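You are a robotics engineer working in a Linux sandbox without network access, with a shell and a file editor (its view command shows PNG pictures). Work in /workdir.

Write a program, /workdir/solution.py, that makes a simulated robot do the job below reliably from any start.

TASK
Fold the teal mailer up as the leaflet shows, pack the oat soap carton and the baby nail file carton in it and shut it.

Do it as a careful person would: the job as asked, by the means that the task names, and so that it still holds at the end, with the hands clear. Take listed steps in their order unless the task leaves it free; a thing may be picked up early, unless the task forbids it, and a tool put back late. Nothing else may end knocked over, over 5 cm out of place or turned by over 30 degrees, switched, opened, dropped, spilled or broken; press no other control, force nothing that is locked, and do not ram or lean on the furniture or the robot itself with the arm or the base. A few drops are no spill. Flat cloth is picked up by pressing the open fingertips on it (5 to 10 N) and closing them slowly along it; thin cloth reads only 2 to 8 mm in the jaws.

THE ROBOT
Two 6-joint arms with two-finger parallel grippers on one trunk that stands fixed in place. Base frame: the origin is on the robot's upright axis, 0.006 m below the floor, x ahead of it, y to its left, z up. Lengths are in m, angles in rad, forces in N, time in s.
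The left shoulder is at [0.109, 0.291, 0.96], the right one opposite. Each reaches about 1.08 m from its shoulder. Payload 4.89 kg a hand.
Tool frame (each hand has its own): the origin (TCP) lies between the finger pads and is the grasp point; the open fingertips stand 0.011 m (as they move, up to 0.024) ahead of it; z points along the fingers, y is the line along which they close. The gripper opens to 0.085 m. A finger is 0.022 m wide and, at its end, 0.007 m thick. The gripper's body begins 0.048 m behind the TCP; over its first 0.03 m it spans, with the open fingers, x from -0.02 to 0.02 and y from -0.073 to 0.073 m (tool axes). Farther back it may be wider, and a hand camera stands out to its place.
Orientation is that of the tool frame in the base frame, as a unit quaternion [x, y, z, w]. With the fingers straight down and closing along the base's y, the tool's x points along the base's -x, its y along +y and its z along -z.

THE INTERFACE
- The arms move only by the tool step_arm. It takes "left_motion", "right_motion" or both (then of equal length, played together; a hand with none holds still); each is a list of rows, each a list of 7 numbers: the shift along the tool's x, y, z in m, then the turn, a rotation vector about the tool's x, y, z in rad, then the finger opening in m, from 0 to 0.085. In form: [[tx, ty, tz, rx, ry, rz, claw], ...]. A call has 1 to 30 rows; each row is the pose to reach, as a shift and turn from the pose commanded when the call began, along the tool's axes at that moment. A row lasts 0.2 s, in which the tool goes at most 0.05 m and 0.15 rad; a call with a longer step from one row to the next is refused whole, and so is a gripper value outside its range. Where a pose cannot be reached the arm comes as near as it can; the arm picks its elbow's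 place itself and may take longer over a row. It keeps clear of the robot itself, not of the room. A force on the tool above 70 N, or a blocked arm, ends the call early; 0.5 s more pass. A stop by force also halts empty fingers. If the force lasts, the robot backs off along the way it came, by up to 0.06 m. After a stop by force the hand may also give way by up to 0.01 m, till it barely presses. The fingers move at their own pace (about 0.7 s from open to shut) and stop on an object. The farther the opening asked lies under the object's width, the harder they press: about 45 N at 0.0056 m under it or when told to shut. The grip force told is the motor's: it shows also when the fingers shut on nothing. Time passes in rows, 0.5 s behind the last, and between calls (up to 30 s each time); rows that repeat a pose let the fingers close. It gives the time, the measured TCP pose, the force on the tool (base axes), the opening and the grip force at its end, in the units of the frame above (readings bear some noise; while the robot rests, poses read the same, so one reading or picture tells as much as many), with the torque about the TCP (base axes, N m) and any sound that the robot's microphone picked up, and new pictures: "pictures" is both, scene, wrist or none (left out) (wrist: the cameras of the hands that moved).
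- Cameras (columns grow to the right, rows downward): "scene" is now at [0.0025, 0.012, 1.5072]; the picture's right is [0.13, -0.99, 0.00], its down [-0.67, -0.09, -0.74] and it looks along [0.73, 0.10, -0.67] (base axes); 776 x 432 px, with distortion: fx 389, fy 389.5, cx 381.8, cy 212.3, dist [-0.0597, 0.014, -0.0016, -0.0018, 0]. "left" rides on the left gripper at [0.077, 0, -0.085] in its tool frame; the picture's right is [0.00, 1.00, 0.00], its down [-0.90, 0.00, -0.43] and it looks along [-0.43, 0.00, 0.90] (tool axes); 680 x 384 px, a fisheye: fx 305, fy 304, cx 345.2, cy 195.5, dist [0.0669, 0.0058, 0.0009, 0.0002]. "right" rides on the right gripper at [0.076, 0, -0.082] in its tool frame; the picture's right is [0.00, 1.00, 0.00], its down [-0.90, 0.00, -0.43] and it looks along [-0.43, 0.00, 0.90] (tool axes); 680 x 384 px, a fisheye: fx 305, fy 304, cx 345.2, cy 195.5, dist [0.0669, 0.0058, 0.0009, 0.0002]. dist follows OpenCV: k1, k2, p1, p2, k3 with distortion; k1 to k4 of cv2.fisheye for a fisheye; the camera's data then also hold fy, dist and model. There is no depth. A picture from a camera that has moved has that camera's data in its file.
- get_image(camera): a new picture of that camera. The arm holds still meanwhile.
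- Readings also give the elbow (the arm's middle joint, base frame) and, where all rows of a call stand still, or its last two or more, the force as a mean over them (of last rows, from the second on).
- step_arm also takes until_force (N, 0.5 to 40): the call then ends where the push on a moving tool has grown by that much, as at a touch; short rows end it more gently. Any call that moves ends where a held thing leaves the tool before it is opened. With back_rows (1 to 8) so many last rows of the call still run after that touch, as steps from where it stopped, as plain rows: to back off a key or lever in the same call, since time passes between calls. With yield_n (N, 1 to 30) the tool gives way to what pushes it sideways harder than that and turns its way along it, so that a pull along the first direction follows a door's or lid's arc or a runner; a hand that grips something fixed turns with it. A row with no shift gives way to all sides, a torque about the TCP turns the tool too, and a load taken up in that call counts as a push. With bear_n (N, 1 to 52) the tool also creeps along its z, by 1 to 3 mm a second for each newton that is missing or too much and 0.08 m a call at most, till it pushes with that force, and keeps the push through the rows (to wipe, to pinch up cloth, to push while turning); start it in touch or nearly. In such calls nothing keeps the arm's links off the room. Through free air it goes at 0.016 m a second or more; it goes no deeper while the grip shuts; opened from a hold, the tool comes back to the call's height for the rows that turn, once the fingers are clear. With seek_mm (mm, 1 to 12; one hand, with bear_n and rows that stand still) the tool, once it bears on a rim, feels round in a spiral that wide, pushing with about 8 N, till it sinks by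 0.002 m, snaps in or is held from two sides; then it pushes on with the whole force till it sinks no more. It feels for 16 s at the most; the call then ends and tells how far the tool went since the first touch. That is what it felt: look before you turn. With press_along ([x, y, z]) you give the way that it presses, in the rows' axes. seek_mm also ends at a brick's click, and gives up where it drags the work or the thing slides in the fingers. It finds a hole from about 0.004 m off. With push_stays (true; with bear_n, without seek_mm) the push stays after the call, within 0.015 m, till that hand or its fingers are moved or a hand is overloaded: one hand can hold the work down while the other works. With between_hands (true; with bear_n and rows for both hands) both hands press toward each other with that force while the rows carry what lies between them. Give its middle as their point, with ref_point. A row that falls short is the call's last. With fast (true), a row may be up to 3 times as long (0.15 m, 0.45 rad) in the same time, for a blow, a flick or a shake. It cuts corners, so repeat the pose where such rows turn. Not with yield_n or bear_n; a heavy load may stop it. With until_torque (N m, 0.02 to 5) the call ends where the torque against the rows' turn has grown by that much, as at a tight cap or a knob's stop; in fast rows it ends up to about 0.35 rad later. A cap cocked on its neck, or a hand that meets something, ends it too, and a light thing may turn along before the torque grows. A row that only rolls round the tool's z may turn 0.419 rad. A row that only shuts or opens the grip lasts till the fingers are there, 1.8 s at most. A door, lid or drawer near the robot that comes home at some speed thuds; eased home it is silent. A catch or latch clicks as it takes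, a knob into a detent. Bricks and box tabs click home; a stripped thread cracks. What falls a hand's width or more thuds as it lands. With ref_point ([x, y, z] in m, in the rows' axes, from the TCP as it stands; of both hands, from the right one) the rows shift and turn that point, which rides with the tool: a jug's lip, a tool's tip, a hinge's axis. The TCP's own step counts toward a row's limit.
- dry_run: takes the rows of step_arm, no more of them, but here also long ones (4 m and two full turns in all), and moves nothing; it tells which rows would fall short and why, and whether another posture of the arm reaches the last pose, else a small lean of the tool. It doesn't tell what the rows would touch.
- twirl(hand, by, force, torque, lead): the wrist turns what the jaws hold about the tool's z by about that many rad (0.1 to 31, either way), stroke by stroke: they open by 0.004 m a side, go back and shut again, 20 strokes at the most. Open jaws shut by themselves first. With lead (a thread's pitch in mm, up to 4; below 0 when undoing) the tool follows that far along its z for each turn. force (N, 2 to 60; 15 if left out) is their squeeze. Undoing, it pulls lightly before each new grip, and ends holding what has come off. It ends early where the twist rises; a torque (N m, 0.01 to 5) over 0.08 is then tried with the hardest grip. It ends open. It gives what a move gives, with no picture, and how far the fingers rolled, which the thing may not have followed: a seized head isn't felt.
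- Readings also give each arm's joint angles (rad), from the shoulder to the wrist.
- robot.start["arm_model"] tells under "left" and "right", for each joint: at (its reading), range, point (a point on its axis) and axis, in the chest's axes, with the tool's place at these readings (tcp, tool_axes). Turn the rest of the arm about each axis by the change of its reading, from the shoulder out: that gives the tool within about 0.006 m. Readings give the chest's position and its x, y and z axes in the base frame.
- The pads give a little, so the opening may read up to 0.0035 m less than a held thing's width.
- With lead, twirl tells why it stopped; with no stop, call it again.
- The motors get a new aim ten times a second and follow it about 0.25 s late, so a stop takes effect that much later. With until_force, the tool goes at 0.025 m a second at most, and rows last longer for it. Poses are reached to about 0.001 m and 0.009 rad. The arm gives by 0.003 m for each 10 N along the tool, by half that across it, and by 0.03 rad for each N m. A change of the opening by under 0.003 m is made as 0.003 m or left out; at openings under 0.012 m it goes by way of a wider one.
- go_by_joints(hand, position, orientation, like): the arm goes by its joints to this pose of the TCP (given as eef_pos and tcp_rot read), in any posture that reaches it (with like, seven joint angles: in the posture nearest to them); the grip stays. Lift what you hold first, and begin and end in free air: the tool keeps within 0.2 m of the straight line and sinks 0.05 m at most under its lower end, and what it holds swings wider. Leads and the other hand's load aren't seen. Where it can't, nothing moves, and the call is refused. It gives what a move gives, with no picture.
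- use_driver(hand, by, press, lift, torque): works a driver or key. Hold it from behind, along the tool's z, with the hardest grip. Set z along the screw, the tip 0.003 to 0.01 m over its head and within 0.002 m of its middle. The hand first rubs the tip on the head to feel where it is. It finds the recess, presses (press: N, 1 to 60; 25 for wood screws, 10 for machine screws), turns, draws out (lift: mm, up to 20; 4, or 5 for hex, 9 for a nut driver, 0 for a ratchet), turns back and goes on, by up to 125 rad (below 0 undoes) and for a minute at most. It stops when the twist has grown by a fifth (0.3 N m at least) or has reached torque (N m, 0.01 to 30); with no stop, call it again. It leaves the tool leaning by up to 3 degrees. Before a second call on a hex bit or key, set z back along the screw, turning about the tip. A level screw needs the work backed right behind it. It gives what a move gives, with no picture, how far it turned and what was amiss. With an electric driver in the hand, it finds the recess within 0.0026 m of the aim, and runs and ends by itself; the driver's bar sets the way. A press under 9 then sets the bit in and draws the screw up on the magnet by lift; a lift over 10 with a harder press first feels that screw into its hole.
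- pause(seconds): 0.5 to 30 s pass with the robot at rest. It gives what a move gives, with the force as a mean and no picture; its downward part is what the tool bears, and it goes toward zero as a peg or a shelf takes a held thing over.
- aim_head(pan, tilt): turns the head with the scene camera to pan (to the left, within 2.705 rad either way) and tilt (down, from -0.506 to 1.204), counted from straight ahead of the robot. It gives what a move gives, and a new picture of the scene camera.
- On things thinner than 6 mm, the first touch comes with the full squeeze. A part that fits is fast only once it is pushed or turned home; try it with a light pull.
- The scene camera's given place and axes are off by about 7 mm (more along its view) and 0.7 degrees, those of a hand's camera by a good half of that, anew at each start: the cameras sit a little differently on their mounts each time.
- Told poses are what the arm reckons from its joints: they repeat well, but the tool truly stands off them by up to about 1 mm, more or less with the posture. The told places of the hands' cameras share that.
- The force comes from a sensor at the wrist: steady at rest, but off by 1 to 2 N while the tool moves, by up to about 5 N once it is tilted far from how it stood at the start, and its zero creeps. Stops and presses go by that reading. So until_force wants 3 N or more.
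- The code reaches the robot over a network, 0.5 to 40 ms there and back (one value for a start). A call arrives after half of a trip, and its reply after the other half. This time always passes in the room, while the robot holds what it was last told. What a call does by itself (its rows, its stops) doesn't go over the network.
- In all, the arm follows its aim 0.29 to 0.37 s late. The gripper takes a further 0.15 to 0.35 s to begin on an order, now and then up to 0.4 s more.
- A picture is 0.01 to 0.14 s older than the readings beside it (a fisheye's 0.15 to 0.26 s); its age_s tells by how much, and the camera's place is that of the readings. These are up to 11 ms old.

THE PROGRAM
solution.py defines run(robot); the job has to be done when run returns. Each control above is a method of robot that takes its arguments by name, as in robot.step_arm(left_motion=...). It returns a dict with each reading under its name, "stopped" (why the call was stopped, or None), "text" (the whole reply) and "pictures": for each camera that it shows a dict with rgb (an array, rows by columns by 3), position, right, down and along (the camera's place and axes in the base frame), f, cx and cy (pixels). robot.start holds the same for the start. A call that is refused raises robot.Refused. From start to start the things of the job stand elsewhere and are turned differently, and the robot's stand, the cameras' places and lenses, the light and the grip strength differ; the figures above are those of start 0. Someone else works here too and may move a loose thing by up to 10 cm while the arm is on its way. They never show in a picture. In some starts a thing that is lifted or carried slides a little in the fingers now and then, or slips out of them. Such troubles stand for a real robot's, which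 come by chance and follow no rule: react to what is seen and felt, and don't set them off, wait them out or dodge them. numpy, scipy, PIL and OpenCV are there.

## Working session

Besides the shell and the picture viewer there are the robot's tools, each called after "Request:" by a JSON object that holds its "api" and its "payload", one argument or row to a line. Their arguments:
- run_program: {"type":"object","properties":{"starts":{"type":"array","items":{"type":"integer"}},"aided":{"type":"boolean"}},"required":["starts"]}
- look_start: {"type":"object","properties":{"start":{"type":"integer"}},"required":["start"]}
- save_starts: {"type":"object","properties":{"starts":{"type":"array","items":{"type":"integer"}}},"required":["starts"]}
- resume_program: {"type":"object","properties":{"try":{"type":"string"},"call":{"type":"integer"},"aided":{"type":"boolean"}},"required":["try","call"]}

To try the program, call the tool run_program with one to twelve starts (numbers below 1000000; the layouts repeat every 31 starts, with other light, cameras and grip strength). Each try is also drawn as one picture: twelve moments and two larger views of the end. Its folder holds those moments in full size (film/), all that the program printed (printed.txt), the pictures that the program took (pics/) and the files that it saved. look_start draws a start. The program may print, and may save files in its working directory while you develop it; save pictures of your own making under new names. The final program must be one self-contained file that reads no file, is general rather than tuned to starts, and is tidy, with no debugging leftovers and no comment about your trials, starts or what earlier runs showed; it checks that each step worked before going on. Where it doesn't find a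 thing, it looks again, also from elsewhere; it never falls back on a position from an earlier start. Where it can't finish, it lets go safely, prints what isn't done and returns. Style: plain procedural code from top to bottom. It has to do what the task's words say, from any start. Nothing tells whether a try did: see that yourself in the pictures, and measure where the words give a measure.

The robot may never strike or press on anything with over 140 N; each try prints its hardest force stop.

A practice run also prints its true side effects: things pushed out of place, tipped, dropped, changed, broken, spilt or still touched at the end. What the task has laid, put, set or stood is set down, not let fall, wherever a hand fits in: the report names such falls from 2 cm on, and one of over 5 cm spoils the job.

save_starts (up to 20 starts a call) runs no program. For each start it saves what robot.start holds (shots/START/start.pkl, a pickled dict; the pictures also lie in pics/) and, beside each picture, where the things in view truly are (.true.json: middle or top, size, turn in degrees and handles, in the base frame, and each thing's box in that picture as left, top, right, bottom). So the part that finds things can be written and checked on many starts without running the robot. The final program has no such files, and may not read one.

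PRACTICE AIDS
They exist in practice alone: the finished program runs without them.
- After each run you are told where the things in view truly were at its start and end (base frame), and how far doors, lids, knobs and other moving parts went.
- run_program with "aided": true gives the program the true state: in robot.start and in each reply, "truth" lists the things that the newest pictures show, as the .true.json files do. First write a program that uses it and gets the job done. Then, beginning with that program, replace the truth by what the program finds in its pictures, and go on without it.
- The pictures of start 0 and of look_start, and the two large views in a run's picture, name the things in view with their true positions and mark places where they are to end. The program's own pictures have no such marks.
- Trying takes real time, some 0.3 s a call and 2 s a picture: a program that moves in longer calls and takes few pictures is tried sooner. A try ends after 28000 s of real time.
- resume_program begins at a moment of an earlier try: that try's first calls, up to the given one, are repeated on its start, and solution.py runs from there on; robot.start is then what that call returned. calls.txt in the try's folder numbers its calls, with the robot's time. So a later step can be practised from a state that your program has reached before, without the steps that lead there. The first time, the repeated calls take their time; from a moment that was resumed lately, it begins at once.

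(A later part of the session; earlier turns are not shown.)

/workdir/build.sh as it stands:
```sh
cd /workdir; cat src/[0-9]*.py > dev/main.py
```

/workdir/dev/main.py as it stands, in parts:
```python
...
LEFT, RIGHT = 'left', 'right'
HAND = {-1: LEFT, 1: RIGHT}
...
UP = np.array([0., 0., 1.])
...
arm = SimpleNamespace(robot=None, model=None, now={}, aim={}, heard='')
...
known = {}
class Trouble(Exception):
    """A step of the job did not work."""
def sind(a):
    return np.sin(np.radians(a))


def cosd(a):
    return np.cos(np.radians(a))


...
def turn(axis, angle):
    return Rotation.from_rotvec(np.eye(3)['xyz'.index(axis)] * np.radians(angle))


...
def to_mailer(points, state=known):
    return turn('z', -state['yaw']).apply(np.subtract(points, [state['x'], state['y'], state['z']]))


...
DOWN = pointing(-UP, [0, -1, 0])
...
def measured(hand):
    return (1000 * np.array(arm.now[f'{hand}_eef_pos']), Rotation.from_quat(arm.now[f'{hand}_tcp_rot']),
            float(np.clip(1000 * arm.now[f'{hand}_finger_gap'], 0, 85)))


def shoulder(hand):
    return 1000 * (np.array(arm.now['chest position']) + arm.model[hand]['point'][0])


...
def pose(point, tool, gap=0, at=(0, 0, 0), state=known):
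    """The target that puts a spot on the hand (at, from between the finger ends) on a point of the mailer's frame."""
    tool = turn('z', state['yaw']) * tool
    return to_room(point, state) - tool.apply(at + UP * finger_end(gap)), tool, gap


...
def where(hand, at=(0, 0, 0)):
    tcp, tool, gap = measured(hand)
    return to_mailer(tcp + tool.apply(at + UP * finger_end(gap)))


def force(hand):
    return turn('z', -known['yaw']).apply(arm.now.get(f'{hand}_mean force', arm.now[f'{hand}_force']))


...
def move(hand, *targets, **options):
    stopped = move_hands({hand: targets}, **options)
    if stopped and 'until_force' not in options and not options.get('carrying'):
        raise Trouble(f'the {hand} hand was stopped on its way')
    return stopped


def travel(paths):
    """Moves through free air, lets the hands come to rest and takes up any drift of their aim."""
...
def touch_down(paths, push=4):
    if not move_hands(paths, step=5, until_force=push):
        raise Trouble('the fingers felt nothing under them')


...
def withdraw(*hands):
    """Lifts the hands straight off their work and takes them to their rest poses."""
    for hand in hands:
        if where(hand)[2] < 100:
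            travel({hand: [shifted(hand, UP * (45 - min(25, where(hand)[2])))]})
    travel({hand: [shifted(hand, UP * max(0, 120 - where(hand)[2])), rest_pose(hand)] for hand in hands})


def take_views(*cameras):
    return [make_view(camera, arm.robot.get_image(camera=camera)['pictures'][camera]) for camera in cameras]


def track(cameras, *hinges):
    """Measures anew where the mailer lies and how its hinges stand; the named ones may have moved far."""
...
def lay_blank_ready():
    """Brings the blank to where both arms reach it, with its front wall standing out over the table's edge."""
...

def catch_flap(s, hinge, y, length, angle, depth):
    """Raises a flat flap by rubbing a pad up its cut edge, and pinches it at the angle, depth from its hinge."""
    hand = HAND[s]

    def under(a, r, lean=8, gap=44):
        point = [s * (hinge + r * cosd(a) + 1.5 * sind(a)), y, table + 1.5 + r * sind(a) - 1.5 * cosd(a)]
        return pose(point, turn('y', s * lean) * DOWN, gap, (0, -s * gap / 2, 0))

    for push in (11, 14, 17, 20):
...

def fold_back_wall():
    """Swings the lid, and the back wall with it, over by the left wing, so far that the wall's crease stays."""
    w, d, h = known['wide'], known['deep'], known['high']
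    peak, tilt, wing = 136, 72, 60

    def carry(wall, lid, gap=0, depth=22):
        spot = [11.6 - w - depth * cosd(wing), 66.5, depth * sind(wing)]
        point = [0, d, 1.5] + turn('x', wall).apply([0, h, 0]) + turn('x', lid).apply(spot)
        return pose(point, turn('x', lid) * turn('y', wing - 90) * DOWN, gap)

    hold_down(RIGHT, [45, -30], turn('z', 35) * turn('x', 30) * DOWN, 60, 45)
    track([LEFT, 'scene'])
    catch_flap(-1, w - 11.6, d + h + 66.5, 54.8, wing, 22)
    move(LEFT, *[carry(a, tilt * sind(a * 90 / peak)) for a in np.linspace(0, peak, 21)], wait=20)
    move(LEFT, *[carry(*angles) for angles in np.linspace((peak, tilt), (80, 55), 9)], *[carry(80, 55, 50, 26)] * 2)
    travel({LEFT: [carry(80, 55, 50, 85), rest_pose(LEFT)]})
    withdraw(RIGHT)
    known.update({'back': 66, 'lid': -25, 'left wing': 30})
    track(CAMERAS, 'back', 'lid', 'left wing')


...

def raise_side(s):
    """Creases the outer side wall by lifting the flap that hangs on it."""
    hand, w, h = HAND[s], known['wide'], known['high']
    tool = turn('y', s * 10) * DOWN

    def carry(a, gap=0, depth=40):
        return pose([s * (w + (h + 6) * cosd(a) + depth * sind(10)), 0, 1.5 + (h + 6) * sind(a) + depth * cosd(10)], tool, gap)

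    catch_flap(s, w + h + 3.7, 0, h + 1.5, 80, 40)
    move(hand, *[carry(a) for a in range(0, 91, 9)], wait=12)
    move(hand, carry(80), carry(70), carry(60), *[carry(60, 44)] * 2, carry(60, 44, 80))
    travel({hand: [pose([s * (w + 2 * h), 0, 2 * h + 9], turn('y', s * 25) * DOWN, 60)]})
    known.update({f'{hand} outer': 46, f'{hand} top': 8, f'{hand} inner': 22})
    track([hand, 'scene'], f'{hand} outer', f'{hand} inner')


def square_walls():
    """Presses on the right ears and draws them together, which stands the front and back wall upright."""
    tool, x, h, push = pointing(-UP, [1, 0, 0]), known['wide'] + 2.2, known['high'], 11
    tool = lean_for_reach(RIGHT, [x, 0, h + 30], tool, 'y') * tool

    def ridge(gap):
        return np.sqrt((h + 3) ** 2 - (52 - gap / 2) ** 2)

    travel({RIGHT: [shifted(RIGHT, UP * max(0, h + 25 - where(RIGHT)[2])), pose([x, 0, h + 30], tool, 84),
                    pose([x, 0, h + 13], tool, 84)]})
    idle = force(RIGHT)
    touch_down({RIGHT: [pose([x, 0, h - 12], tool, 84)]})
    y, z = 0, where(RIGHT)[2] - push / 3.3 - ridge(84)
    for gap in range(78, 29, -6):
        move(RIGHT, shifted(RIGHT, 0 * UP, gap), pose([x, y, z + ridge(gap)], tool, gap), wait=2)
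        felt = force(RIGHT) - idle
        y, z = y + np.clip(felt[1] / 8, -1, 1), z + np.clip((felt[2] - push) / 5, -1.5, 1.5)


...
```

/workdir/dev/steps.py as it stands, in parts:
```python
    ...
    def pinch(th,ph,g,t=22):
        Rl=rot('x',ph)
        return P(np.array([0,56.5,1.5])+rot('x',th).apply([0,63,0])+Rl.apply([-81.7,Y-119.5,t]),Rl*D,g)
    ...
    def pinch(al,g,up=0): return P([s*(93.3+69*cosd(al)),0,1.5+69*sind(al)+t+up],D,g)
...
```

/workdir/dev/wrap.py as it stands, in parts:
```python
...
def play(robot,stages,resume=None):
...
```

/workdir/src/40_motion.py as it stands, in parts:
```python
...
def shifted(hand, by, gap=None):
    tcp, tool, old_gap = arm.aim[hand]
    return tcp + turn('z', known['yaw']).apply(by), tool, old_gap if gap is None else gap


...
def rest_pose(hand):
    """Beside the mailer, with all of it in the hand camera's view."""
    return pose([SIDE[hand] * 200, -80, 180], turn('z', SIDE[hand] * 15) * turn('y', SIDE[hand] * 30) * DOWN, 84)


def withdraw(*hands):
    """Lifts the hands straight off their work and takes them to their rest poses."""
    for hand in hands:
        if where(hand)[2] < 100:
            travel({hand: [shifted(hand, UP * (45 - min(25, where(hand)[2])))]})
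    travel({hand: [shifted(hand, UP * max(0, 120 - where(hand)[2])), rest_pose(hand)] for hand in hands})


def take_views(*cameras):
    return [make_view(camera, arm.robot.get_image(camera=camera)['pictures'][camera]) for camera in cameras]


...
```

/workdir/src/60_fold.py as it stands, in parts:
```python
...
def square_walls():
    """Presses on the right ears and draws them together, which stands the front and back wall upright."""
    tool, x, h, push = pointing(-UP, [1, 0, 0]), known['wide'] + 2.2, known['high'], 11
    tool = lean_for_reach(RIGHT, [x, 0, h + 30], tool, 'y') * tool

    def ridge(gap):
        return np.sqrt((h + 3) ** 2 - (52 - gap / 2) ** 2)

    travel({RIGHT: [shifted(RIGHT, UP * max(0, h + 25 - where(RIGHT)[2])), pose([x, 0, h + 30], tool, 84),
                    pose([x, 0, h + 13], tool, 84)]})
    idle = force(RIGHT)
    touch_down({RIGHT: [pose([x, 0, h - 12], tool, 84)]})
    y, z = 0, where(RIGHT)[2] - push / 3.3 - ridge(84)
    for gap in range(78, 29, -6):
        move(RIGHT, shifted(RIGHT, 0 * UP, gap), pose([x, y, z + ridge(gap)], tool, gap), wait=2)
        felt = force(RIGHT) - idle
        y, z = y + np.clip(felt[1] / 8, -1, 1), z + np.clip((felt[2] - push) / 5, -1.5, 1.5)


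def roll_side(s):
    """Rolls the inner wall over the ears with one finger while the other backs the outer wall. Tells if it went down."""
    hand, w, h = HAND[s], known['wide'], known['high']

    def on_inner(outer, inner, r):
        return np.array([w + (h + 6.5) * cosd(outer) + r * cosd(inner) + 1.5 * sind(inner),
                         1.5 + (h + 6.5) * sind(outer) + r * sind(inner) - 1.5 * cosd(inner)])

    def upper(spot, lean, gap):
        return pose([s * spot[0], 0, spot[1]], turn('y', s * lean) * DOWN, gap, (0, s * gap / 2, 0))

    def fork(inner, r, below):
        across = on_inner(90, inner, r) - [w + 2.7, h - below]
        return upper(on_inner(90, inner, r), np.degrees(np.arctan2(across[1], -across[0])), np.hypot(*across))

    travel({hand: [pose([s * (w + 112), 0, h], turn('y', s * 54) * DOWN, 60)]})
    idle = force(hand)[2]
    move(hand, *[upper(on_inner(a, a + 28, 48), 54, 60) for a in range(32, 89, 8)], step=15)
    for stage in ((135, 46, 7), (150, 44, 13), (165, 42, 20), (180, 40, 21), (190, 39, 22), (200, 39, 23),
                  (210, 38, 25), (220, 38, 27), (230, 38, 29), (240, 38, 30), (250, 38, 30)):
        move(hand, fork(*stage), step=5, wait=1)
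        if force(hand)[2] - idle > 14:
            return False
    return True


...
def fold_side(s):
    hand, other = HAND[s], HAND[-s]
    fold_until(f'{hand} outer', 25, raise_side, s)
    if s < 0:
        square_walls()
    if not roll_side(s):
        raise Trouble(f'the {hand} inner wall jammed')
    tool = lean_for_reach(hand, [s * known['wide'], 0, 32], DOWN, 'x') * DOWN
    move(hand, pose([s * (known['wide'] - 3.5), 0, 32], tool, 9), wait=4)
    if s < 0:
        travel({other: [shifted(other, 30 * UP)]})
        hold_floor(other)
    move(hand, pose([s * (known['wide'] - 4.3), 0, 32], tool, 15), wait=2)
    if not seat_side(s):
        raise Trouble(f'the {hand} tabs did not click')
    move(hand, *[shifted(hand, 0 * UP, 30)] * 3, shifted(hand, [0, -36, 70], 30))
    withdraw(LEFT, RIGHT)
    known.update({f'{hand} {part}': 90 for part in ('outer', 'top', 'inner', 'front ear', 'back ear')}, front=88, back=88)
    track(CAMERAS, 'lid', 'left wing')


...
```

View /workdir/a.png

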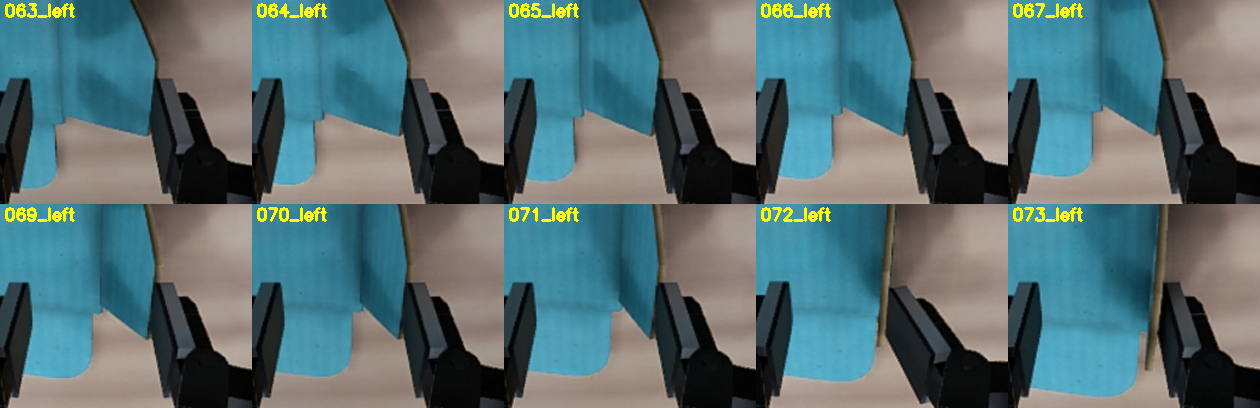

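```bash
cd /workdir && python3 - <<'E'
p='src/60_fold.py'; s=open(p).read()
a=s.index("def catch_flap"); b=s.index("def fold_back_wall")
s=s[:a]+'''def catch_flap(s, hinge, y, length, angle, depth, names):
    """Scoops up a flap on one side with a pad, and pinches it at the angle, depth from its hinge."""
    hand, table = HAND[s], 0

    def under(a, r, lean=8, gap=44):
        point = [s * (hinge + r * cosd(a) + 1.5 * sind(a)), y, table + 1.5 + r * sind(a) - 1.5 * cosd(a)]
        return pose(point, turn('y', s * lean) * DOWN, gap, (0, -s * gap / 2, 0))

    # A flap that lies flat is first lifted by the pad's friction on its cut edge, until its crease keeps it ajar.
    for push in (11, 14, 17, 20):
        if sum(known[name] for name in names) > 9:
            break
        tcp, tool, gap = under(0, length + 8)
        travel({hand: [(tcp + z * UP, tool, gap) for z in (40, 9)]})
        touch_down({hand: [(tcp - 10 * UP, tool, gap)]})
        table, idle, r = where(hand, (0, -s * gap / 2, 0))[2], force(hand), length - 3.5
        for angles in ((0,), (0,), (0, .7, 1.4, 2.2, 3, 4.5, 6.5, 9), (12, 15, 18, 21), (25, 29, 33), (39, 45, 51)):
            move(hand, *[under(a, r - a / 20) for a in angles], step=3 if len(angles) == 1 else 42)
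            felt = (force(hand) - idle) @ [s * cosd(angles[-1]), 0, sind(angles[-1])]
            r -= np.clip((push - felt) / 3, -3, 3.5)
            if felt < 2 and angles[-1]:
                break
        move(hand, *[arm.aim[hand]] * 10, under(angles[-1], length + 15), under(35, length + 45, 30))
        known.update(dict.fromkeys(names, 18 / len(names) if felt >= 2 else 1))
        track([hand, 'scene'], names[-1])
    travel({hand: [under(30, length + 40, 45), under(3, length + 15, 45)]})
    move(hand, under(4, length - 14, 45), under(20, length - 16, 45), under(35, length - 20, 45),
         *[under(*stage) for stage in np.linspace((45, depth, 45), (angle, depth, 90 - angle), 4)], step=12)
    move(hand, *[under(angle, depth, 90 - angle, gap) for gap in (36, 28, 20, 12)],
         pose([s * (hinge + depth * cosd(angle)), y, 1.5 + depth * sind(angle)], turn('y', s * (90 - angle)) * DOWN), wait=4)
    if not 1 < measured(hand)[2] < 6:
        raise Trouble(f'the {names[-1]} flap could not be pinched')


'''+s[b:]
s=s.replace("54.8, wing, 22)","54.8, wing, 22, ['left wing'])").replace("h + 1.5, 80, 40)","h + 1.5, 80, 40, [f'{hand} top', f'{hand} inner'])")
open(p,'w').write(s)
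E
sh build.sh; cat > solution.py <<'E'
import sys; sys.path.insert(0,'/workdir/dev')
from wrap import *
from main import *
CHEAT[0]=True
def extra():
    lay_blank_ready()
    c=to_mailer([*known['tray'].mean(0),known['z']]); b=to_mailer(shoulder(RIGHT))-c; az=np.degrees(np.arctan2(b[0],-b[1]))
    for a,z in ((az,170),(az+50,120)):
        travel({RIGHT:[pose(c+turn('z',a).apply([0,-40,z]),turn('z',az)*turn('x',12)*turn('z',a-az)*DOWN,84)]}); take_views(RIGHT)
    withdraw(RIGHT)
def run(robot):
    play(robot,[('place',extra),('walls',fold_walls_and_ears),('sides',fold_sides)])
E
```

```text
(no output)
```

Request:
{"api": "run_program", "payload": {
  "starts": [30,1],
  "aided": true
}}

```text
start 30: the program ran to its end; ended at 228 s after 124 calls; force stops 1, the hardest at 70 N; side effects: gift box is still touched; gift box left inner is still touched; picture: runs/040_start30/film.png
truly, at the start (base frame, m): teal mailer middle [0.729, 0.426, 0.733], turned -107.0 degrees; oat soap carton middle [0.897, 0.058, 0.746], turned 140.0 degrees; teal mailer inside top [0.733, 0.425, 0.735], turned -107.0 degrees; baby nail file carton middle [0.827, 0.117, 0.744], turned 140.0 degrees; teal mailer right front ear middle [0.612, 0.343, 0.733], turned to -0.0 degrees (shut 90.0, open 0.0); teal mailer front wall middle [0.645, 0.453, 0.733], turned to -0.0 degrees (shut 90.0, open 0.0); teal mailer right outer wall middle [0.692, 0.307, 0.733], turned to 0.0 degrees (shut 90.0, open 0.0); teal mailer right wall top middle [0.681, 0.274, 0.733], turned to -0.0 degrees (shut 90.0, open 0.0); teal mailer right inner wall middle [0.671, 0.241, 0.733], turned to -0.0 degrees (shut 90.0, open 0.0); teal mailer left front ear middle [0.68,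 0.562, 0.733], turned to -0.0 degrees (shut 90.0, open 0.0); gift tray middle [0.862, 0.087, 0.736], turned 140.0 degrees
truly, at the end (base frame, m): teal mailer middle [0.67, 0.353, 0.733], turned -84.0 degrees; oat soap carton middle [0.897, 0.058, 0.746], turned 140.0 degrees; teal mailer inside top [0.674, 0.353, 0.735], turned -84.0 degrees; baby nail file carton middle [0.827, 0.117, 0.744], turned 140.0 degrees; teal mailer left inner wall middle [0.654, 0.5, 0.817], turned to 16.5 degrees (shut 90.0, open 0.0); teal mailer right front ear middle [0.636, 0.255, 0.77], turned to 80.5 degrees (shut 90.0, open 0.0); teal mailer right back ear middle [0.728, 0.264, 0.771], turned to 81.1 degrees (shut 90.0, open 0.0); teal mailer left wall top middle [0.656, 0.487, 0.785], turned to 2.1 degrees (shut 90.0, open 0.0); teal mailer right outer wall middle [0.683, 0.228, 0.733], turned to 0.5 degrees (shut 90.0, open 0.0); teal mailer front wall middle [0.603, 0.346, 0.762], turned to 69.7 degrees (shut 90.0, open 0.0); teal mailer back wall middle [0.74, 0.36, 0.761], turned to 62.4 degrees (shut 90.0, open 0.0); teal mailer left outer wall middle [0.658, 0.465, 0.758], turned to 51.1 degrees (shut 90.0, open 0.0); teal mailer left front ear middle [0.617, 0.441, 0.77], turned to 82.6 degrees (shut 90.0, open 0.0); teal mailer left back ear middle [0.708, 0.451, 0.771], turned to 81.9 degrees (shut 90.0, open 0.0); teal mailer right wall top middle [0.686, 0.194, 0.734], turned to 0.0 degrees (shut 90.0, open 0.0); teal mailer left lid wing middle [0.783, 0.466, 0.831], turned to 32.7 degrees (shut 90.0, open 0.0)
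truly, parts that move: teal mailer right front ear turns from 90 (shut) to 0 (open) degrees: -0 at the start, -0 to 140.4 on the way, 80.5 at the end; teal mailer front wall turns from 90 (shut) to 0 (open) degrees: -0 at the start, -0 to 131.8 on the way, 69.7 at the end; teal mailer right outer wall turns from 90 (shut) to 0 (open) degrees: 0 at the start, 0 to 5.7 on the way, 0.5 at the end; teal mailer right wall top turns from 90 (shut) to 0 (open) degrees: -0 at the start, -0 to -0 on the way, 0 at the end; teal mailer right inner wall turns from 90 (shut) to 0 (open) degrees: -0 at the start, -0 to -0 on the way, 0 at the end; teal mailer left front ear turns from 90 (shut) to 0 (open) degrees: -0 at the start, -0 to 143.4 on the way, 82.6 at the end; teal mailer left inner wall turns from 90 (shut) to 0 (open) degrees: -0 at the start, -2.2 to 51.4 on the way, 16.5 at the end; teal mailer left wall top turns from 90 (shut) to 0 (open) degrees: -0 at the start, -3.6 to 14.1 on the way, 2.1 at the end

start 1: the program ran to its end; ended at 236 s after 125 calls; force stops 1, the hardest at 76 N; side effects: gift box is still touched; gift box left inner is still touched; picture: runs/040_start1/film.png
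truly, at the start (base frame, m): teal mailer middle [0.728, -0.158, 0.734], turned -135.0 degrees; oat soap carton middle [0.726, -0.555, 0.747], turned 90.0 degrees; teal mailer inside top [0.731, -0.161, 0.735], turned -135.0 degrees; baby nail file carton middle [0.726, -0.466, 0.745], turned 90.0 degrees; teal mailer front wall middle [0.666, -0.096, 0.734], turned to -0.0 degrees (shut 90.0, open 0.0); teal mailer right inner wall middle [0.592, -0.296, 0.734], turned to -0.0 degrees (shut 90.0, open 0.0); teal mailer right front ear middle [0.586, -0.179, 0.734], turned to -0.0 degrees (shut 90.0, open 0.0); teal mailer left front ear middle [0.748, -0.015, 0.734], turned to -0.0 degrees (shut 90.0, open 0.0); gift tray middle [0.726, -0.511, 0.737], turned 90.0 degrees; teal mailer right wall top middle [0.616, -0.271, 0.734], turned to -0.0 degrees (shut 90.0, open 0.0); teal mailer right outer wall middle [0.64, -0.247, 0.734], turned to 0.0 degrees (shut 90.0, open 0.0); teal mailer right back ear middle [0.709, -0.3, 0.734], turned to 0.0 degrees (shut 90.0, open 0.0); teal mailer left outer wall middle [0.816, -0.069, 0.734], turned to 0.0 degrees (shut 90.0, open 0.0); teal mailer right lid wing middle [0.779, -0.356, 0.734], turned to 0.0 degrees (shut 90.0, open 0.0); teal mailer left wall top middle [0.841, -0.044, 0.734], turned to -0.0 degrees (shut 90.0, open 0.0); teal mailer left inner wall middle [0.865, -0.02, 0.734], turned to -0.0 degrees (shut 90.0, open 0.0)
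truly, at the end (base frame, m): teal mailer middle [0.731, -0.012, 0.734], turned -97.0 degrees; oat soap carton middle [0.726, -0.555, 0.747], turned 90.0 degrees; teal mailer inside top [0.735, -0.012, 0.735], turned -97.0 degrees; baby nail file carton middle [0.726, -0.466, 0.745], turned 90.0 degrees; teal mailer left inner wall middle [0.75, 0.133, 0.818], turned to 15.7 degrees (shut 90.0, open 0.0); teal mailer right front ear middle [0.674, -0.099, 0.771], turned to 81.7 degrees (shut 90.0, open 0.0); teal mailer left wall top middle [0.748, 0.121, 0.787], turned to 1.7 degrees (shut 90.0, open 0.0); teal mailer right back ear middle [0.768, -0.111, 0.772], turned to 81.7 degrees (shut 90.0, open 0.0); teal mailer front wall middle [0.663, -0.003, 0.763], turned to 68.1 degrees (shut 90.0, open 0.0); teal mailer right outer wall middle [0.715, -0.136, 0.734], turned to 0.5 degrees (shut 90.0, open 0.0); teal mailer back wall middle [0.803, -0.021, 0.761], turned to 60.0 degrees (shut 90.0, open 0.0); teal mailer left outer wall middle [0.745, 0.1, 0.759], turned to 52.6 degrees (shut 90.0, open 0.0); teal mailer left front ear middle [0.699, 0.086, 0.771], turned to 82.8 degrees (shut 90.0, open 0.0); teal mailer left back ear middle [0.793, 0.074, 0.772], turned to 83.1 degrees (shut 90.0, open 0.0); teal mailer right wall top middle [0.71, -0.17, 0.734], turned to 0.0 degrees (shut 90.0, open 0.0); teal mailer left lid wing middle [0.869, 0.073, 0.831], turned to 33.0 degrees (shut 90.0, open 0.0)
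truly, parts that move: teal mailer front wall turns from 90 (shut) to 0 (open) degrees: -0 at the start, -0 to 128.6 on the way, 68.1 at the end; teal mailer right inner wall turns from 90 (shut) to 0 (open) degrees: -0 at the start, -0 to -0 on the way, -0 at the end; teal mailer right front ear turns from 90 (shut) to 0 (open) degrees: -0 at the start, -0 to 141.5 on the way, 81.7 at the end; teal mailer left front ear turns from 90 (shut) to 0 (open) degrees: -0 at the start, -0 to 143.3 on the way, 82.8 at the end; teal mailer right wall top turns from 90 (shut) to 0 (open) degrees: -0 at the start, -0 to -0 on the way, 0 at the end; teal mailer right outer wall turns from 90 (shut) to 0 (open) degrees: 0 at the start, 0 to 3.4 on the way, 0.5 at the end; teal mailer right back ear turns from 90 (shut) to 0 (open) degrees: 0 at the start, 0 to 141.6 on the way, 81.7 at the end; teal mailer left outer wall turns from 90 (shut) to 0 (open) degrees: 0 at the start, 0 to 84.6 on the way, 52.6 at the end
```

```bash
cd /workdir; sed -n '/== walls/,$p' runs/040_start30/log.txt | grep -vE "hold_down|withdraw" | cut -c1-200; grep -E "==|TRACK|FAIL|reach|heard" runs/040_start1/log.txt | cut -c1-260
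```

```text
== walls @27 t=50 real=73
32 TRACK 0.97 M[0. -0.4 -1.2 0.2 0. ]
33 catch_flap:721 l[-122. 185.4 11.7] F[-0.2 0.6 -0. ] g44.8 
34 catch_flap:722 l[-122.9 185.6 3. ] F[0.3 0.2 0.9] g44.8 STOP 
35 catch_flap:725 l[-112.1 186.1 3.3] F[-4.2 2.3 -0.1] g44.8 
36 catch_flap:725 l[-111.8 186.1 3.3] F[-7.4 0.8 0.3] g45.1 
37 catch_flap:725 l[-110.7 186.6 10.4] F[-9.2 -0.2 -0.1] g45.5 lw=8
38 catch_flap:725 l[-107.8 186.7 21.1] F[-9.8 2. 1.1] g45.5 M[0.1 0.5 -1.2 0.2 0. ] lw=20
39 catch_flap:725 l[-103.2 186.8 30. ] F[-11. 0.7 3.8] g45.5 lw=31
40 catch_flap:725 l[-92.7 186.5 42.5] F[-9.6 -1.6 7.7] g45.5 lw=48
41 catch_flap:730 l[-145.2 186.5 68.3] F[0.1 1.5 0.1] g44.8 lw=22
43 TRACK 0.95 M[-0.8 -0.8 -1.2 0.5 0. ]
44 catch_flap:733 l[-135. 186.1 19. ] F[0. 2.4 0.2] g44.4 
45 catch_flap:734 l[-74.9 186.1 30.4] F[-1.5 0.3 -0.3] g44.8 lw=59
46 catch_flap:736 l[-91.9 186.7 20.4] F[1.3 2.7 0.4] g3.2 M[-0.8 -0.8 -1.2 -0.5 0. ]
47 fold_back_wall:755 l[-92.9 13.5 117. ] F[0.4 2.3 8.2] g3.2 M[-0.8 -0.8 -1.2 0.5 0. ] back=133 lid=-59
48 fold_back_wall:755 l[-92.9 13.5 116.8] F[0.2 2.1 7.8] g3.2 
49 fold_back_wall:756 l[-95.5 87.3 130.4] F[0.5 1.9 0.2] g50.4 lw=36 back=78 lid=-25
50 fold_back_wall:757 l[-200.5 -79.6 180.6] F[-0.3 1.2 0.1] g84.3 back=70
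56 TRACK 0.97 M[0.6 0.2 -1.2 0.1 0. ]
61 TRACK 0.98 M[0.2 0. -1.2 0.1 0. ]
62 fold_front_wall:771 r[64.8 -121.2 -22. ] F[-1.8 -1.2 0.3] g0.0 
63 fold_front_wall:772 r[64.2 -33.1 30.2] F[-2.4 -4.7 1.6] g0.0 front=132
64 fold_front_wall:772 r[64.2 -33. 30.2] F[-2.5 -4.4 1.6] g0.0 
65 fold_front_wall:773 r[199.6 -80.9 180. ] F[0.1 1.1 -1.3] g84.0 front=75
68 TRACK 0.95 M[0.4 -0.2 -1.2 0.2 0. ]
69 fold_ear:790 r[132. -86.3 26.5] F[0.9 1.4 -0.9] g0.0 
70 fold_ear:791 r[62.1 -29.9 35.1] F[1.4 1.8 -0.4] g0.0 rfe=140 front=72
71 fold_ear:791 r[62.1 -29.9 35.1] F[1.3 1.8 -0.3] g0.0 
72 fold_ear:792 r[163.5 -0.2 75. ] F[0.7 1. -1.3] g59.8 rfe=81
75 TRACK 0.96 M[0.2 -0.3 -1.2 0.2 0. ]
76 fold_ear:790 r[133.9 88.9 24.5] F[0.6 1.5 -1.1] g0.0 
77 fold_ear:791 r[60.8 33.5 37.3] F[2.3 0.8 -1.6] g0.0 rbe=141 back=65
78 fold_ear:791 r[60.8 33.5 37.3] F[2.2 0.9 -1.6] g0.0 
79 fold_ear:792 r[163.1 -0. 74.7] F[1.7 0.2 -1. ] g60.5 rbe=81
82 TRACK 0.94 M[0.6 -0.5 -1.2 0.2 0. ]
91 TRACK 0.97 M[-0.8 -2.2 -1.2 -0.2 0. ]
92 fold_ear:790 l[-132.9 -88. 25.1] F[-0. 2.4 -0.2] g0.0 M[0. 0. -1.2 -0.2 0. ]
93 fold_ear:791 l[-61.5 -32.9 36.7] F[-0.7 2.2 0.5] g0.0 lfe=143
94 fold_ear:791 l[-61.5 -32.9 36.7] F[-0.7 2.3 0.5] g0.0 
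95 fold_ear:792 l[-163.3 -0. 75.3] F[-0.4 2. 0.2] g59.8 front=70 lfe=83
98 TRACK 0.95 M[0.7 -0.4 -1.2 0.3 0. ]
99 fold_ear:790 l[-134.2 91.7 20.7] F[-0. 2.2 0.3] g0.0 
100 fold_ear:791 l[-60.5 36.9 38.7] F[-1. 1.5 0.7] g0.0 lbe=142
101 fold_ear:791 l[-60.5 36.9 38.7] F[-1.1 1.5 0.7] g0.0 
102 fold_ear:792 l[-163.7 0.2 74.9] F[-0.2 1.5 0.1] g60.5 lbe=82
105 TRACK 0.94 M[0.9 -0.4 -1.2 0.2 0. ] lw 37/33
== sides @105 t=198 real=394
106 catch_flap:721 l[-210.8 0. 12.3] F[-0.6 0.9 -0.2] g44.4 
107 catch_flap:722 l[-210.4 -0.2 3. ] F[0.3 0.6 1.6] g44.4 STOP 
108 catch_flap:725 l[-200.1 0.4 3.3] F[-2.5 1.2 -0.1] g44.8 
109 catch_flap:725 l[-199.5 0.2 3.5] F[-8.6 0.4 -0.3] g45.1 
110 catch_flap:725 l[-198.6 0.3 11.9] F[-10.1 0.7 0.5] g45.5 M[1. 0.6 -1.2 0.2 0. ] li=4 lt=4
111 catch_flap:725 l[-195.1 0.4 24.6] F[-10.2 -0.8 1.8] g45.5 li=11 lt=10
112 catch_flap:725 l[-189.9 0.4 35.7] F[-10.1 0.1 3.1] g45.5 li=17 lt=14
113 catch_flap:725 l[-178.1 0.4 49.1] F[-10.4 -1.2 8.7] g45.5 li=40 lt=9
114 catch_flap:730 l[-232.2 -0.3 74.1] F[0.3 1.6 0.4] g44.4 li=17 lt=-0
116 TRACK 0.98 M[0.5 0.1 -1.2 0. 0. ] lt 9/-0 li 7/17
117 catch_flap:733 l[-224.1 -0.2 20. ] F[-0.1 2.2 0. ] g44.4 
118 catch_flap:734 l[-147.5 0.7 45.3] F[-2.3 0.1 0.4] g44.8 li=46 lt=14 lo=14
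119 catch_flap:736 l[-163.6 0.6 39.9] F[6.5 3.5 -0.1] g2.8 li=51
120 raise_side:828 l[-100.9 0.3 109.7] F[-1.5 1.5 -9.7] g2.8 M[0.5 0.1 7.8 0. 6. ] li=-2 lt=-4 ro=6 lo=80 lfe=86 lbe=84
121 raise_side:829 l[-135.2 1. 97.6] F[-0.2 1.2 0.1] g44.1 STOP stopped in row 6 (right hand): the force on the tool passed its limit at 70 N (the readings are from after the stop) M[-0.5 0.2 -1.2 0. 
FAILED sides Trouble('the left hand was stopped on its way')
== place @0 t=0 real=0
== walls @27 t=50 real=72
32 TRACK 0.98 M[0.3 -0. -0.3 0.1 0. ]
40 catch_flap:725 l[-97.9 187.1 37.2] F[-9.4 8.3 6.5] g46.0 left hand out of reach, : row 3 (row 3: joint 3 at its end (1 is at the shoulder); short by 0.005 m and 0.0 rad) lw=38
43 TRACK 0.94 M[2.1 -0.8 -0.3 0.5 0. ]
57 TRACK 0.98 M[0.5 0.3 -0.3 0.6 0. ]
62 TRACK 0.97 M[0.7 -0.3 -0.3 0.6 0. ]
69 TRACK 0.83 M[0.1 -0. -0.3 0.1 0. ]
76 TRACK 0.97 M[0.3 0.2 -0.3 0.2 0. ]
83 TRACK 0.97 M[0.5 -0.2 -0.3 0.2 0. ]
92 TRACK 0.98 M[-0.1 -0.2 -0.3 0.1 0. ]
99 TRACK 0.94 M[1. 1.1 -0.3 0.2 0. ]
106 TRACK 0.96 M[1.1 1.3 -0.3 0.1 0. ] lw 38/33
== sides @106 t=204 real=398
117 TRACK 0.98 M[0.4 0.9 -0.3 -0.2 0. ] lt 8/-0 li 7/17 lw 38/33
FAILED sides Trouble('the left hand was stopped on its way')
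```

```bash
cd /workdir && python3 - <<'E'
p='src/60_fold.py'; s=open(p).read()
a=s.index("def catch_flap"); b=s.index("def fold_back_wall")
s=s[:a]+'''def pad_under(s, hinge, a, r, lean, gap=44):
    """The outer pad's end under a flap on this side, which stands at the angle a, r from a point on its hinge."""
    point = np.add(hinge, [r * cosd(a) + 1.5 * sind(a), 0, 1.5 + r * sind(a) - 1.5 * cosd(a)]) * [s, 1, 1]
    return pose(point, turn('y', s * lean) * DOWN, gap, (0, -s * gap / 2, 0))


def get_under_flap(s, hinge, length, name):
    """Lifts a flat flap by the pad's friction on its cut edge until its crease keeps it ajar, then slips the pad under it."""
    hand = HAND[s]
    for push in (11, 14, 17, 20, None):
        if known[name] > 9:
            break
        if not push:
            raise Trouble(f'the {name} flap could not be lifted')
        tcp, tool, gap = pad_under(s, hinge, 0, length + 8, 8)
        travel({hand: [(tcp + z * UP, tool, gap) for z in (40, 9)]})
        touch_down({hand: [(tcp - 10 * UP, tool, gap)]})
        pivot, idle, r = hinge + where(hand, (0, -s * gap / 2, 0)) * UP, force(hand), length - 3.5
        for angles in ((0,), (0,), (0, .7, 1.4, 2.2, 3, 4.5, 6.5, 9), (12, 15, 18, 21), (25, 29, 33), (39, 45, 51)):
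            move(hand, *[pad_under(s, pivot, a, r - a / 20, 8 + a / 4) for a in angles], step=42 if any(angles) else 3)
            felt = (force(hand) - idle) @ [s * cosd(angles[-1]), 0, sind(angles[-1])]
            r -= np.clip((push - felt) / 3, -3, 3.5)
            if felt < 2 and any(angles):
                break
        move(hand, *[arm.aim[hand]] * 10, pad_under(s, pivot, angles[-1], length + 15, 20))
        travel({hand: [pad_under(s, pivot, 35, length + 45, 30)]})
        known[name] = 18 if felt >= 2 else 1
        track([hand, 'scene'], name)
    travel({hand: [pad_under(s, hinge, 30, length + 40, 45), pad_under(s, hinge, 3, length + 15, 45)]})
    move(hand, pad_under(s, hinge, 4, length - 14, 45), step=12)


'''+s[b:]
s=s.replace("""    catch_flap(-1, w - 11.6, d + h + 66.5, 54.8, wing, 22, ['left wing'])
""","""    hinge = [w - 11.6, d + h + 66.5, 0]
    get_under_flap(-1, hinge, 54.8, 'left wing')
    move(LEFT, *[pad_under(-1, hinge, a, r, 45) for a, r in ((20, 39), (35, 35), (45, 22))],
         *[pad_under(-1, hinge, wing, 22, 90 - wing, gap) for gap in (44, 36, 28, 20, 12)], carry(0, 0), step=12, wait=4)
    if not 1 < measured(LEFT)[2] < 6:
        raise Trouble('the left wing could not be pinched')
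""")
a=s.index("def raise_side"); b=s.index("def square_walls")
s=s[:a]+'''def raise_side(s):
    """Creases the outer side wall by standing it up together with the flap that hangs on it."""
    hand, w, h = HAND[s], known['wide'], known['high']
    get_under_flap(s, [w + h + 3.7, 0, 0], h + 1.5, f'{hand} inner')
    stages = np.linspace((6, h + 52, 45), (92, h + 40, 10), 12)
    move(hand, *[pad_under(s, [w, 0, 0], *stage) for stage in stages], wait=12)
    travel({hand: [pad_under(s, [w, 0, 0], *stage) for stage in (
        (75, h + 44, 15), (55, h + 48, 25), (55, h + 105, 25), (40, h + 110, 25))]})
    known.update({f'{hand} outer': 46, f'{hand} inner': 22})
    track([hand, 'scene'], f'{hand} outer', f'{hand} inner')


'''+s[b:]
open(p,'w').write(s)
E
sh build.sh; cat > solution.py <<'E'
import sys; sys.path.insert(0,'/workdir/dev')
from wrap import *
from main import *
CHEAT[0]=True
def run(robot):
    play(robot,[('sides',fold_sides)],('040_start30',105))
E
```

```text
(no output)
```

Request:
{"api": "resume_program", "payload": {
  "try": "040_start30",
  "call": 105,
  "aided": true
}}

```text
start 30: the program ran to its end; ended at 264 s after 43 calls; force stops 0; side effects: gift box left roll is still touched; gift box left inner is still touched; picture: runs/041_start30/film.png
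truly, at the start (base frame, m): teal mailer middle [0.729, 0.426, 0.733], turned -107.0 degrees; oat soap carton middle [0.897, 0.058, 0.746], turned 140.0 degrees; teal mailer inside top [0.733, 0.425, 0.735], turned -107.0 degrees; baby nail file carton middle [0.827, 0.117, 0.744], turned 140.0 degrees; teal mailer right front ear middle [0.612, 0.343, 0.733], turned to -0.0 degrees (shut 90.0, open 0.0); teal mailer front wall middle [0.645, 0.453, 0.733], turned to -0.0 degrees (shut 90.0, open 0.0); teal mailer right outer wall middle [0.692, 0.307, 0.733], turned to 0.0 degrees (shut 90.0, open 0.0); teal mailer right wall top middle [0.681, 0.274, 0.733], turned to -0.0 degrees (shut 90.0, open 0.0); teal mailer right inner wall middle [0.671, 0.241, 0.733], turned to -0.0 degrees (shut 90.0, open 0.0); teal mailer left front ear middle [0.68, 0.562, 0.733], turned to -0.0 degrees (shut 90.0, open 0.0); gift tray middle [0.862, 0.087, 0.736], turned 140.0 degrees
truly, at the end (base frame, m): teal mailer middle [0.67, 0.326, 0.733], turned -84.0 degrees; oat soap carton middle [0.898, 0.058, 0.746], turned 140.0 degrees; teal mailer inside top [0.674, 0.327, 0.735], turned -84.0 degrees; baby nail file carton middle [0.827, 0.116, 0.744], turned 140.0 degrees; teal mailer left wall top middle [0.655, 0.454, 0.789], turned to 8.6 degrees (shut 90.0, open 0.0); teal mailer left inner wall middle [0.656, 0.451, 0.823], turned to 32.4 degrees (shut 90.0, open 0.0); teal mailer left outer wall middle [0.657, 0.436, 0.76], turned to 57.1 degrees (shut 90.0, open 0.0); teal mailer left back ear middle [0.708, 0.425, 0.771], turned to 81.7 degrees (shut 90.0, open 0.0); teal mailer right front ear middle [0.639, 0.222, 0.768], turned to 65.8 degrees (shut 90.0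, open 0.0); teal mailer right back ear middle [0.731, 0.232, 0.77], turned to 65.0 degrees (shut 90.0, open 0.0); teal mailer left front ear middle [0.62, 0.414, 0.769], turned to 82.3 degrees (shut 90.0, open 0.0); teal mailer right outer wall middle [0.684, 0.202, 0.733], turned to 0.0 degrees (shut 90.0, open 0.0); teal mailer front wall middle [0.606, 0.319, 0.763], turned to 75.4 degrees (shut 90.0, open 0.0); teal mailer back wall middle [0.741, 0.334, 0.761], turned to 62.1 degrees (shut 90.0, open 0.0); teal mailer right wall top middle [0.688, 0.167, 0.733], turned to -0.0 degrees (shut 90.0, open 0.0); teal mailer left lid wing middle [0.782, 0.441, 0.83], turned to 32.9 degrees (shut 90.0, open 0.0)
truly, parts that move: teal mailer right front ear turns from 90 (shut) to 0 (open) degrees: -0 at the start, -0 to 140.4 on the way, 65.8 at the end; teal mailer front wall turns from 90 (shut) to 0 (open) degrees: -0 at the start, -0 to 131.8 on the way, 75.4 at the end; teal mailer right outer wall turns from 90 (shut) to 0 (open) degrees: 0 at the start, 0 to 0.4 on the way, 0 at the end; teal mailer right wall top turns from 90 (shut) to 0 (open) degrees: -0 at the start, -0 to -0 on the way, -0 at the end; teal mailer right inner wall turns from 90 (shut) to 0 (open) degrees: -0 at the start, -0 to -0 on the way, 0 at the end; teal mailer left front ear turns from 90 (shut) to 0 (open) degrees: -0 at the start, -0 to 143.4 on the way, 82.3 at the end; teal mailer left inner wall turns from 90 (shut) to 0 (open) degrees: -0 at the start, -0 to 39.2 on the way, 32.4 at the end; teal mailer left wall top turns from 90 (shut) to 0 (open) degrees: -0 at the start, -0.3 to 13.8 on the way, 8.6 at the end
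```

```bash
cd /workdir; D=$(ls -d runs/*|tail -1); grep -vE "hold_down|withdraw|get_under" $D/log.txt | cut -c1-200
```

```text
== sides @105 t=198 real=0
117 TRACK 0.98 M[0.2 0. -1.2 0.1 0. ] lid -26/nan
120 raise_side:827 l[-70.2 0. 109.2] F[-1. 0.1 1. ] g44.4 li=34 lt=10 lo=74 lw=33
121 raise_side:828 l[-207.1 -0. 120.9] F[-0. 1.5 0.1] g44.4 li=19 lt=1 lid=-27
123 TRACK 0.97 M[0.4 -0.5 -1.2 0.2 0. ] lo 33/74 li 27/19
124 square_walls:842 r[95.1 -0.2 52.6] F[-1. 1.1 -0.1] g84.0 M[1.4 -0.6 -1.2 0.2 0. ] rfe=59 rbe=61 lo=36
125 square_walls:842 r[95.5 -0.2 75.9] F[-0.4 0.4 -0.9] g84.0 rfe=64 rbe=65
126 square_walls:845 r[95.4 -0.5 64.6] F[-0.3 1.4 0.2] g84.3 STOP 
127 square_walls:848 r[95.1 -0.3 62.7] F[-0.3 1.5 3. ] g78.4 front=73
128 square_walls:848 r[95.2 -0.1 60.4] F[-0.1 1.3 1.9] g73.1 front=78
129 square_walls:848 r[95.2 0.5 57.9] F[-0.5 1.3 2.5] g66.5 front=84
130 square_walls:848 r[95.1 0.8 56.1] F[-0.7 1.3 2.5] g61.2 front=87
131 square_walls:848 r[95.5 0.9 52.5] F[-0.5 1.4 2.6] g54.9 lo=32
132 square_walls:848 r[95.4 0.4 48.1] F[-0.6 0.6 -0.9] g47.9 front=76
133 square_walls:848 r[95.5 0.5 45.1] F[-0.4 0.7 -0.6] g42.0 
134 square_walls:848 r[95.4 0.7 42.3] F[-0.7 1.1 -0.6] g36.0 
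135 square_walls:848 r[95.2 0.8 39. ] F[-0.2 1. -0.2] g30.1 
136 roll_side:868 l[-205.6 -0.4 62.9] F[-0. 2.4 -0.3] g60.5 
137 roll_side:870 l[-93.7 -0.1 91.2] F[-1.3 1.6 0.3] g60.5 M[18.5 -0.3 -1.2 2.2 0. ] lo=60
138 roll_side:873 l[-79.5 0.2 80.7] F[-1.2 2. -0.1] g60.5 M[19.5 -0.4 -1.2 1.2 0. ] lo=68
139 roll_side:873 l[-76. 0.1 72.1] F[-1.4 2.1 0.1] g60.5 M[21.4 -1.6 -1.2 1.2 0. ] lo=64
140 roll_side:873 l[-75.9 0.5 65. ] F[-2.9 2.4 4.1] g60.9 M[22.4 -1.7 -1.2 1.2 0. ] li=23 lo=59
141 roll_side:873 l[-76.1 0.3 59.4] F[-4.4 2.2 5.5] g52.8 li=28
142 roll_side:873 l[-76. 0.8 55.2] F[-3.1 2. 4.7] g47.9 M[25.2 -4. -1.2 0.2 0. ] lt=6 li=31
143 roll_side:873 l[-77.3 0.7 52.4] F[-3.6 2.1 6.1] g44.4 li=33
144 roll_side:873 l[-80.4 0.7 50.4] F[-5.9 1.8 9.3] g40.9 M[26.3 -3.1 -1.2 0.2 0. ] lt=9 lo=57
145 roll_side:873 l[-83.2 1.3 49. ] F[-8.8 -0.1 15.2] g36.7 
FAILED sides Trouble('the left inner wall jammed')
```

```bash
cd /workdir && python3 - <<'E'
p='src/40_motion.py'; s=open(p).read()
a=s.index("def withdraw"); b=s.index("def take_views")
s=s[:a]+'''def lift_off(hand):
    """A hand that has pressed on something aims deeper than it stands; a short lift puts that right."""
    travel({hand: [shifted(hand, UP * (45 - min(25, where(hand)[2])))]})


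def withdraw(*hands):
    """Lifts the hands straight off their work and takes them to their rest poses."""
    for hand in hands:
        if where(hand)[2] < 100:
            lift_off(hand)
    travel({hand: [shifted(hand, UP * max(0, 120 - where(hand)[2])), rest_pose(hand)] for hand in hands})


'''+s[b:]
open(p,'w').write(s)
p='src/60_fold.py'; s=open(p).read()
s=s.replace("""    travel({RIGHT: [shifted(RIGHT, UP * max(0, h + 25 - where(RIGHT)[2])), pose([x, 0, h + 30], tool, 84),
                    pose([x, 0, h + 13], tool, 84)]})
""","""    lift_off(RIGHT)
    travel({RIGHT: [shifted(RIGHT, 45 * UP), pose([x, 0, h + 30], tool, 84), pose([x, 0, h + 13], tool, 84)]})
""")
s=s.replace("(92, h + 40, 10)","(100, h + 38, 8)")
s=s.replace("""    travel({hand: [pose([s * (w + 112), 0, h], turn('y', s * 54) * DOWN, 60)]})
""","""    travel({hand: [upper(on_inner(24, 52, r), 54, 60) for r in (100, 48)]})
""")
s=s.replace("travel({other: [shifted(other, 30 * UP)]})","lift_off(other)")
open(p,'w').write(s)
E
sh build.sh
```

```text
(no output)
```

Request:
{"api": "resume_program", "payload": {
  "try": "040_start30",
  "call": 105,
  "aided": true
}}

```text
start 30: the program ran to its end; ended at 263 s after 39 calls; force stops 0; side effects: gift box right front ear is still touched; gift box right back ear is still touched; gift box left inner is still touched; picture: runs/042_start30/film.png
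truly, at the start (base frame, m): teal mailer middle [0.729, 0.426, 0.733], turned -107.0 degrees; oat soap carton middle [0.897, 0.058, 0.746], turned 140.0 degrees; teal mailer inside top [0.733, 0.425, 0.735], turned -107.0 degrees; baby nail file carton middle [0.827, 0.117, 0.744], turned 140.0 degrees; teal mailer right front ear middle [0.612, 0.343, 0.733], turned to -0.0 degrees (shut 90.0, open 0.0); teal mailer front wall middle [0.645, 0.453, 0.733], turned to -0.0 degrees (shut 90.0, open 0.0); teal mailer right outer wall middle [0.692, 0.307, 0.733], turned to 0.0 degrees (shut 90.0, open 0.0); teal mailer right wall top middle [0.681, 0.274, 0.733], turned to -0.0 degrees (shut 90.0, open 0.0); teal mailer right inner wall middle [0.671, 0.241, 0.733], turned to -0.0 degrees (shut 90.0, open 0.0); teal mailer left front ear middle [0.68, 0.562, 0.733], turned to -0.0 degrees (shut 90.0, open 0.0); gift tray middle [0.862, 0.087, 0.736], turned 140.0 degrees
truly, at the end (base frame, m): teal mailer middle [0.67, 0.352, 0.733], turned -84.0 degrees; oat soap carton middle [0.897, 0.058, 0.746], turned 140.0 degrees; teal mailer inside top [0.674, 0.352, 0.735], turned -84.0 degrees; baby nail file carton middle [0.827, 0.117, 0.744], turned 140.0 degrees; teal mailer left wall top middle [0.66, 0.444, 0.8], turned to -4.6 degrees (shut 90.0, open 0.0); teal mailer left inner wall middle [0.659, 0.458, 0.831], turned to -21.1 degrees (shut 90.0, open 0.0); teal mailer right back ear middle [0.711, 0.262, 0.764], turned to 82.1 degrees (shut 90.0, open 0.0); teal mailer right front ear middle [0.647, 0.255, 0.763], turned to 80.5 degrees (shut 90.0, open 0.0); teal mailer left outer wall middle [0.66, 0.444, 0.765], turned to 90.4 degrees (shut 90.0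, open 0.0); teal mailer left back ear middle [0.692, 0.444, 0.764], turned to 90.1 degrees (shut 90.0, open 0.0); teal mailer left front ear middle [0.629, 0.438, 0.763], turned to 90.3 degrees (shut 90.0, open 0.0); teal mailer right outer wall middle [0.682, 0.227, 0.733], turned to 0.4 degrees (shut 90.0, open 0.0); teal mailer left lid wing middle [0.737, 0.461, 0.849], turned to 33.1 degrees (shut 90.0, open 0.0); teal mailer right wall top middle [0.686, 0.193, 0.734], turned to 0.0 degrees (shut 90.0, open 0.0); teal mailer right lid wing middle [0.769, 0.256, 0.842], turned to 0.0 degrees (shut 90.0, open 0.0); teal mailer right inner wall middle [0.689, 0.159, 0.734], turned to 0.0 degrees (shut 90.0, open 0.0)
truly, parts that move: teal mailer right front ear turns from 90 (shut) to 0 (open) degrees: -0 at the start, -0 to 81.4 on the way, 80.5 at the end; teal mailer front wall turns from 90 (shut) to 0 (open) degrees: -0 at the start, -0 to 90.5 on the way, 90.5 at the end; teal mailer right outer wall turns from 90 (shut) to 0 (open) degrees: 0 at the start, 0 to 0.4 on the way, 0.4 at the end; teal mailer right wall top turns from 90 (shut) to 0 (open) degrees: -0 at the start, -0 to -0 on the way, 0 at the end; teal mailer right inner wall turns from 90 (shut) to 0 (open) degrees: -0 at the start, -0 to -0 on the way, 0 at the end; teal mailer left front ear turns from 90 (shut) to 0 (open) degrees: -0 at the start, -0 to 90.3 on the way, 90.3 at the end; teal mailer right back ear turns from 90 (shut) to 0 (open) degrees: 81.2 at the start, 81 to 82.8 on the way, 82.1 at the end; teal mailer back wall turns from 90 (shut) to 0 (open) degrees: 62.8 at the start, 62.5 to 90.5 on the way, 90.1 at the end
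```

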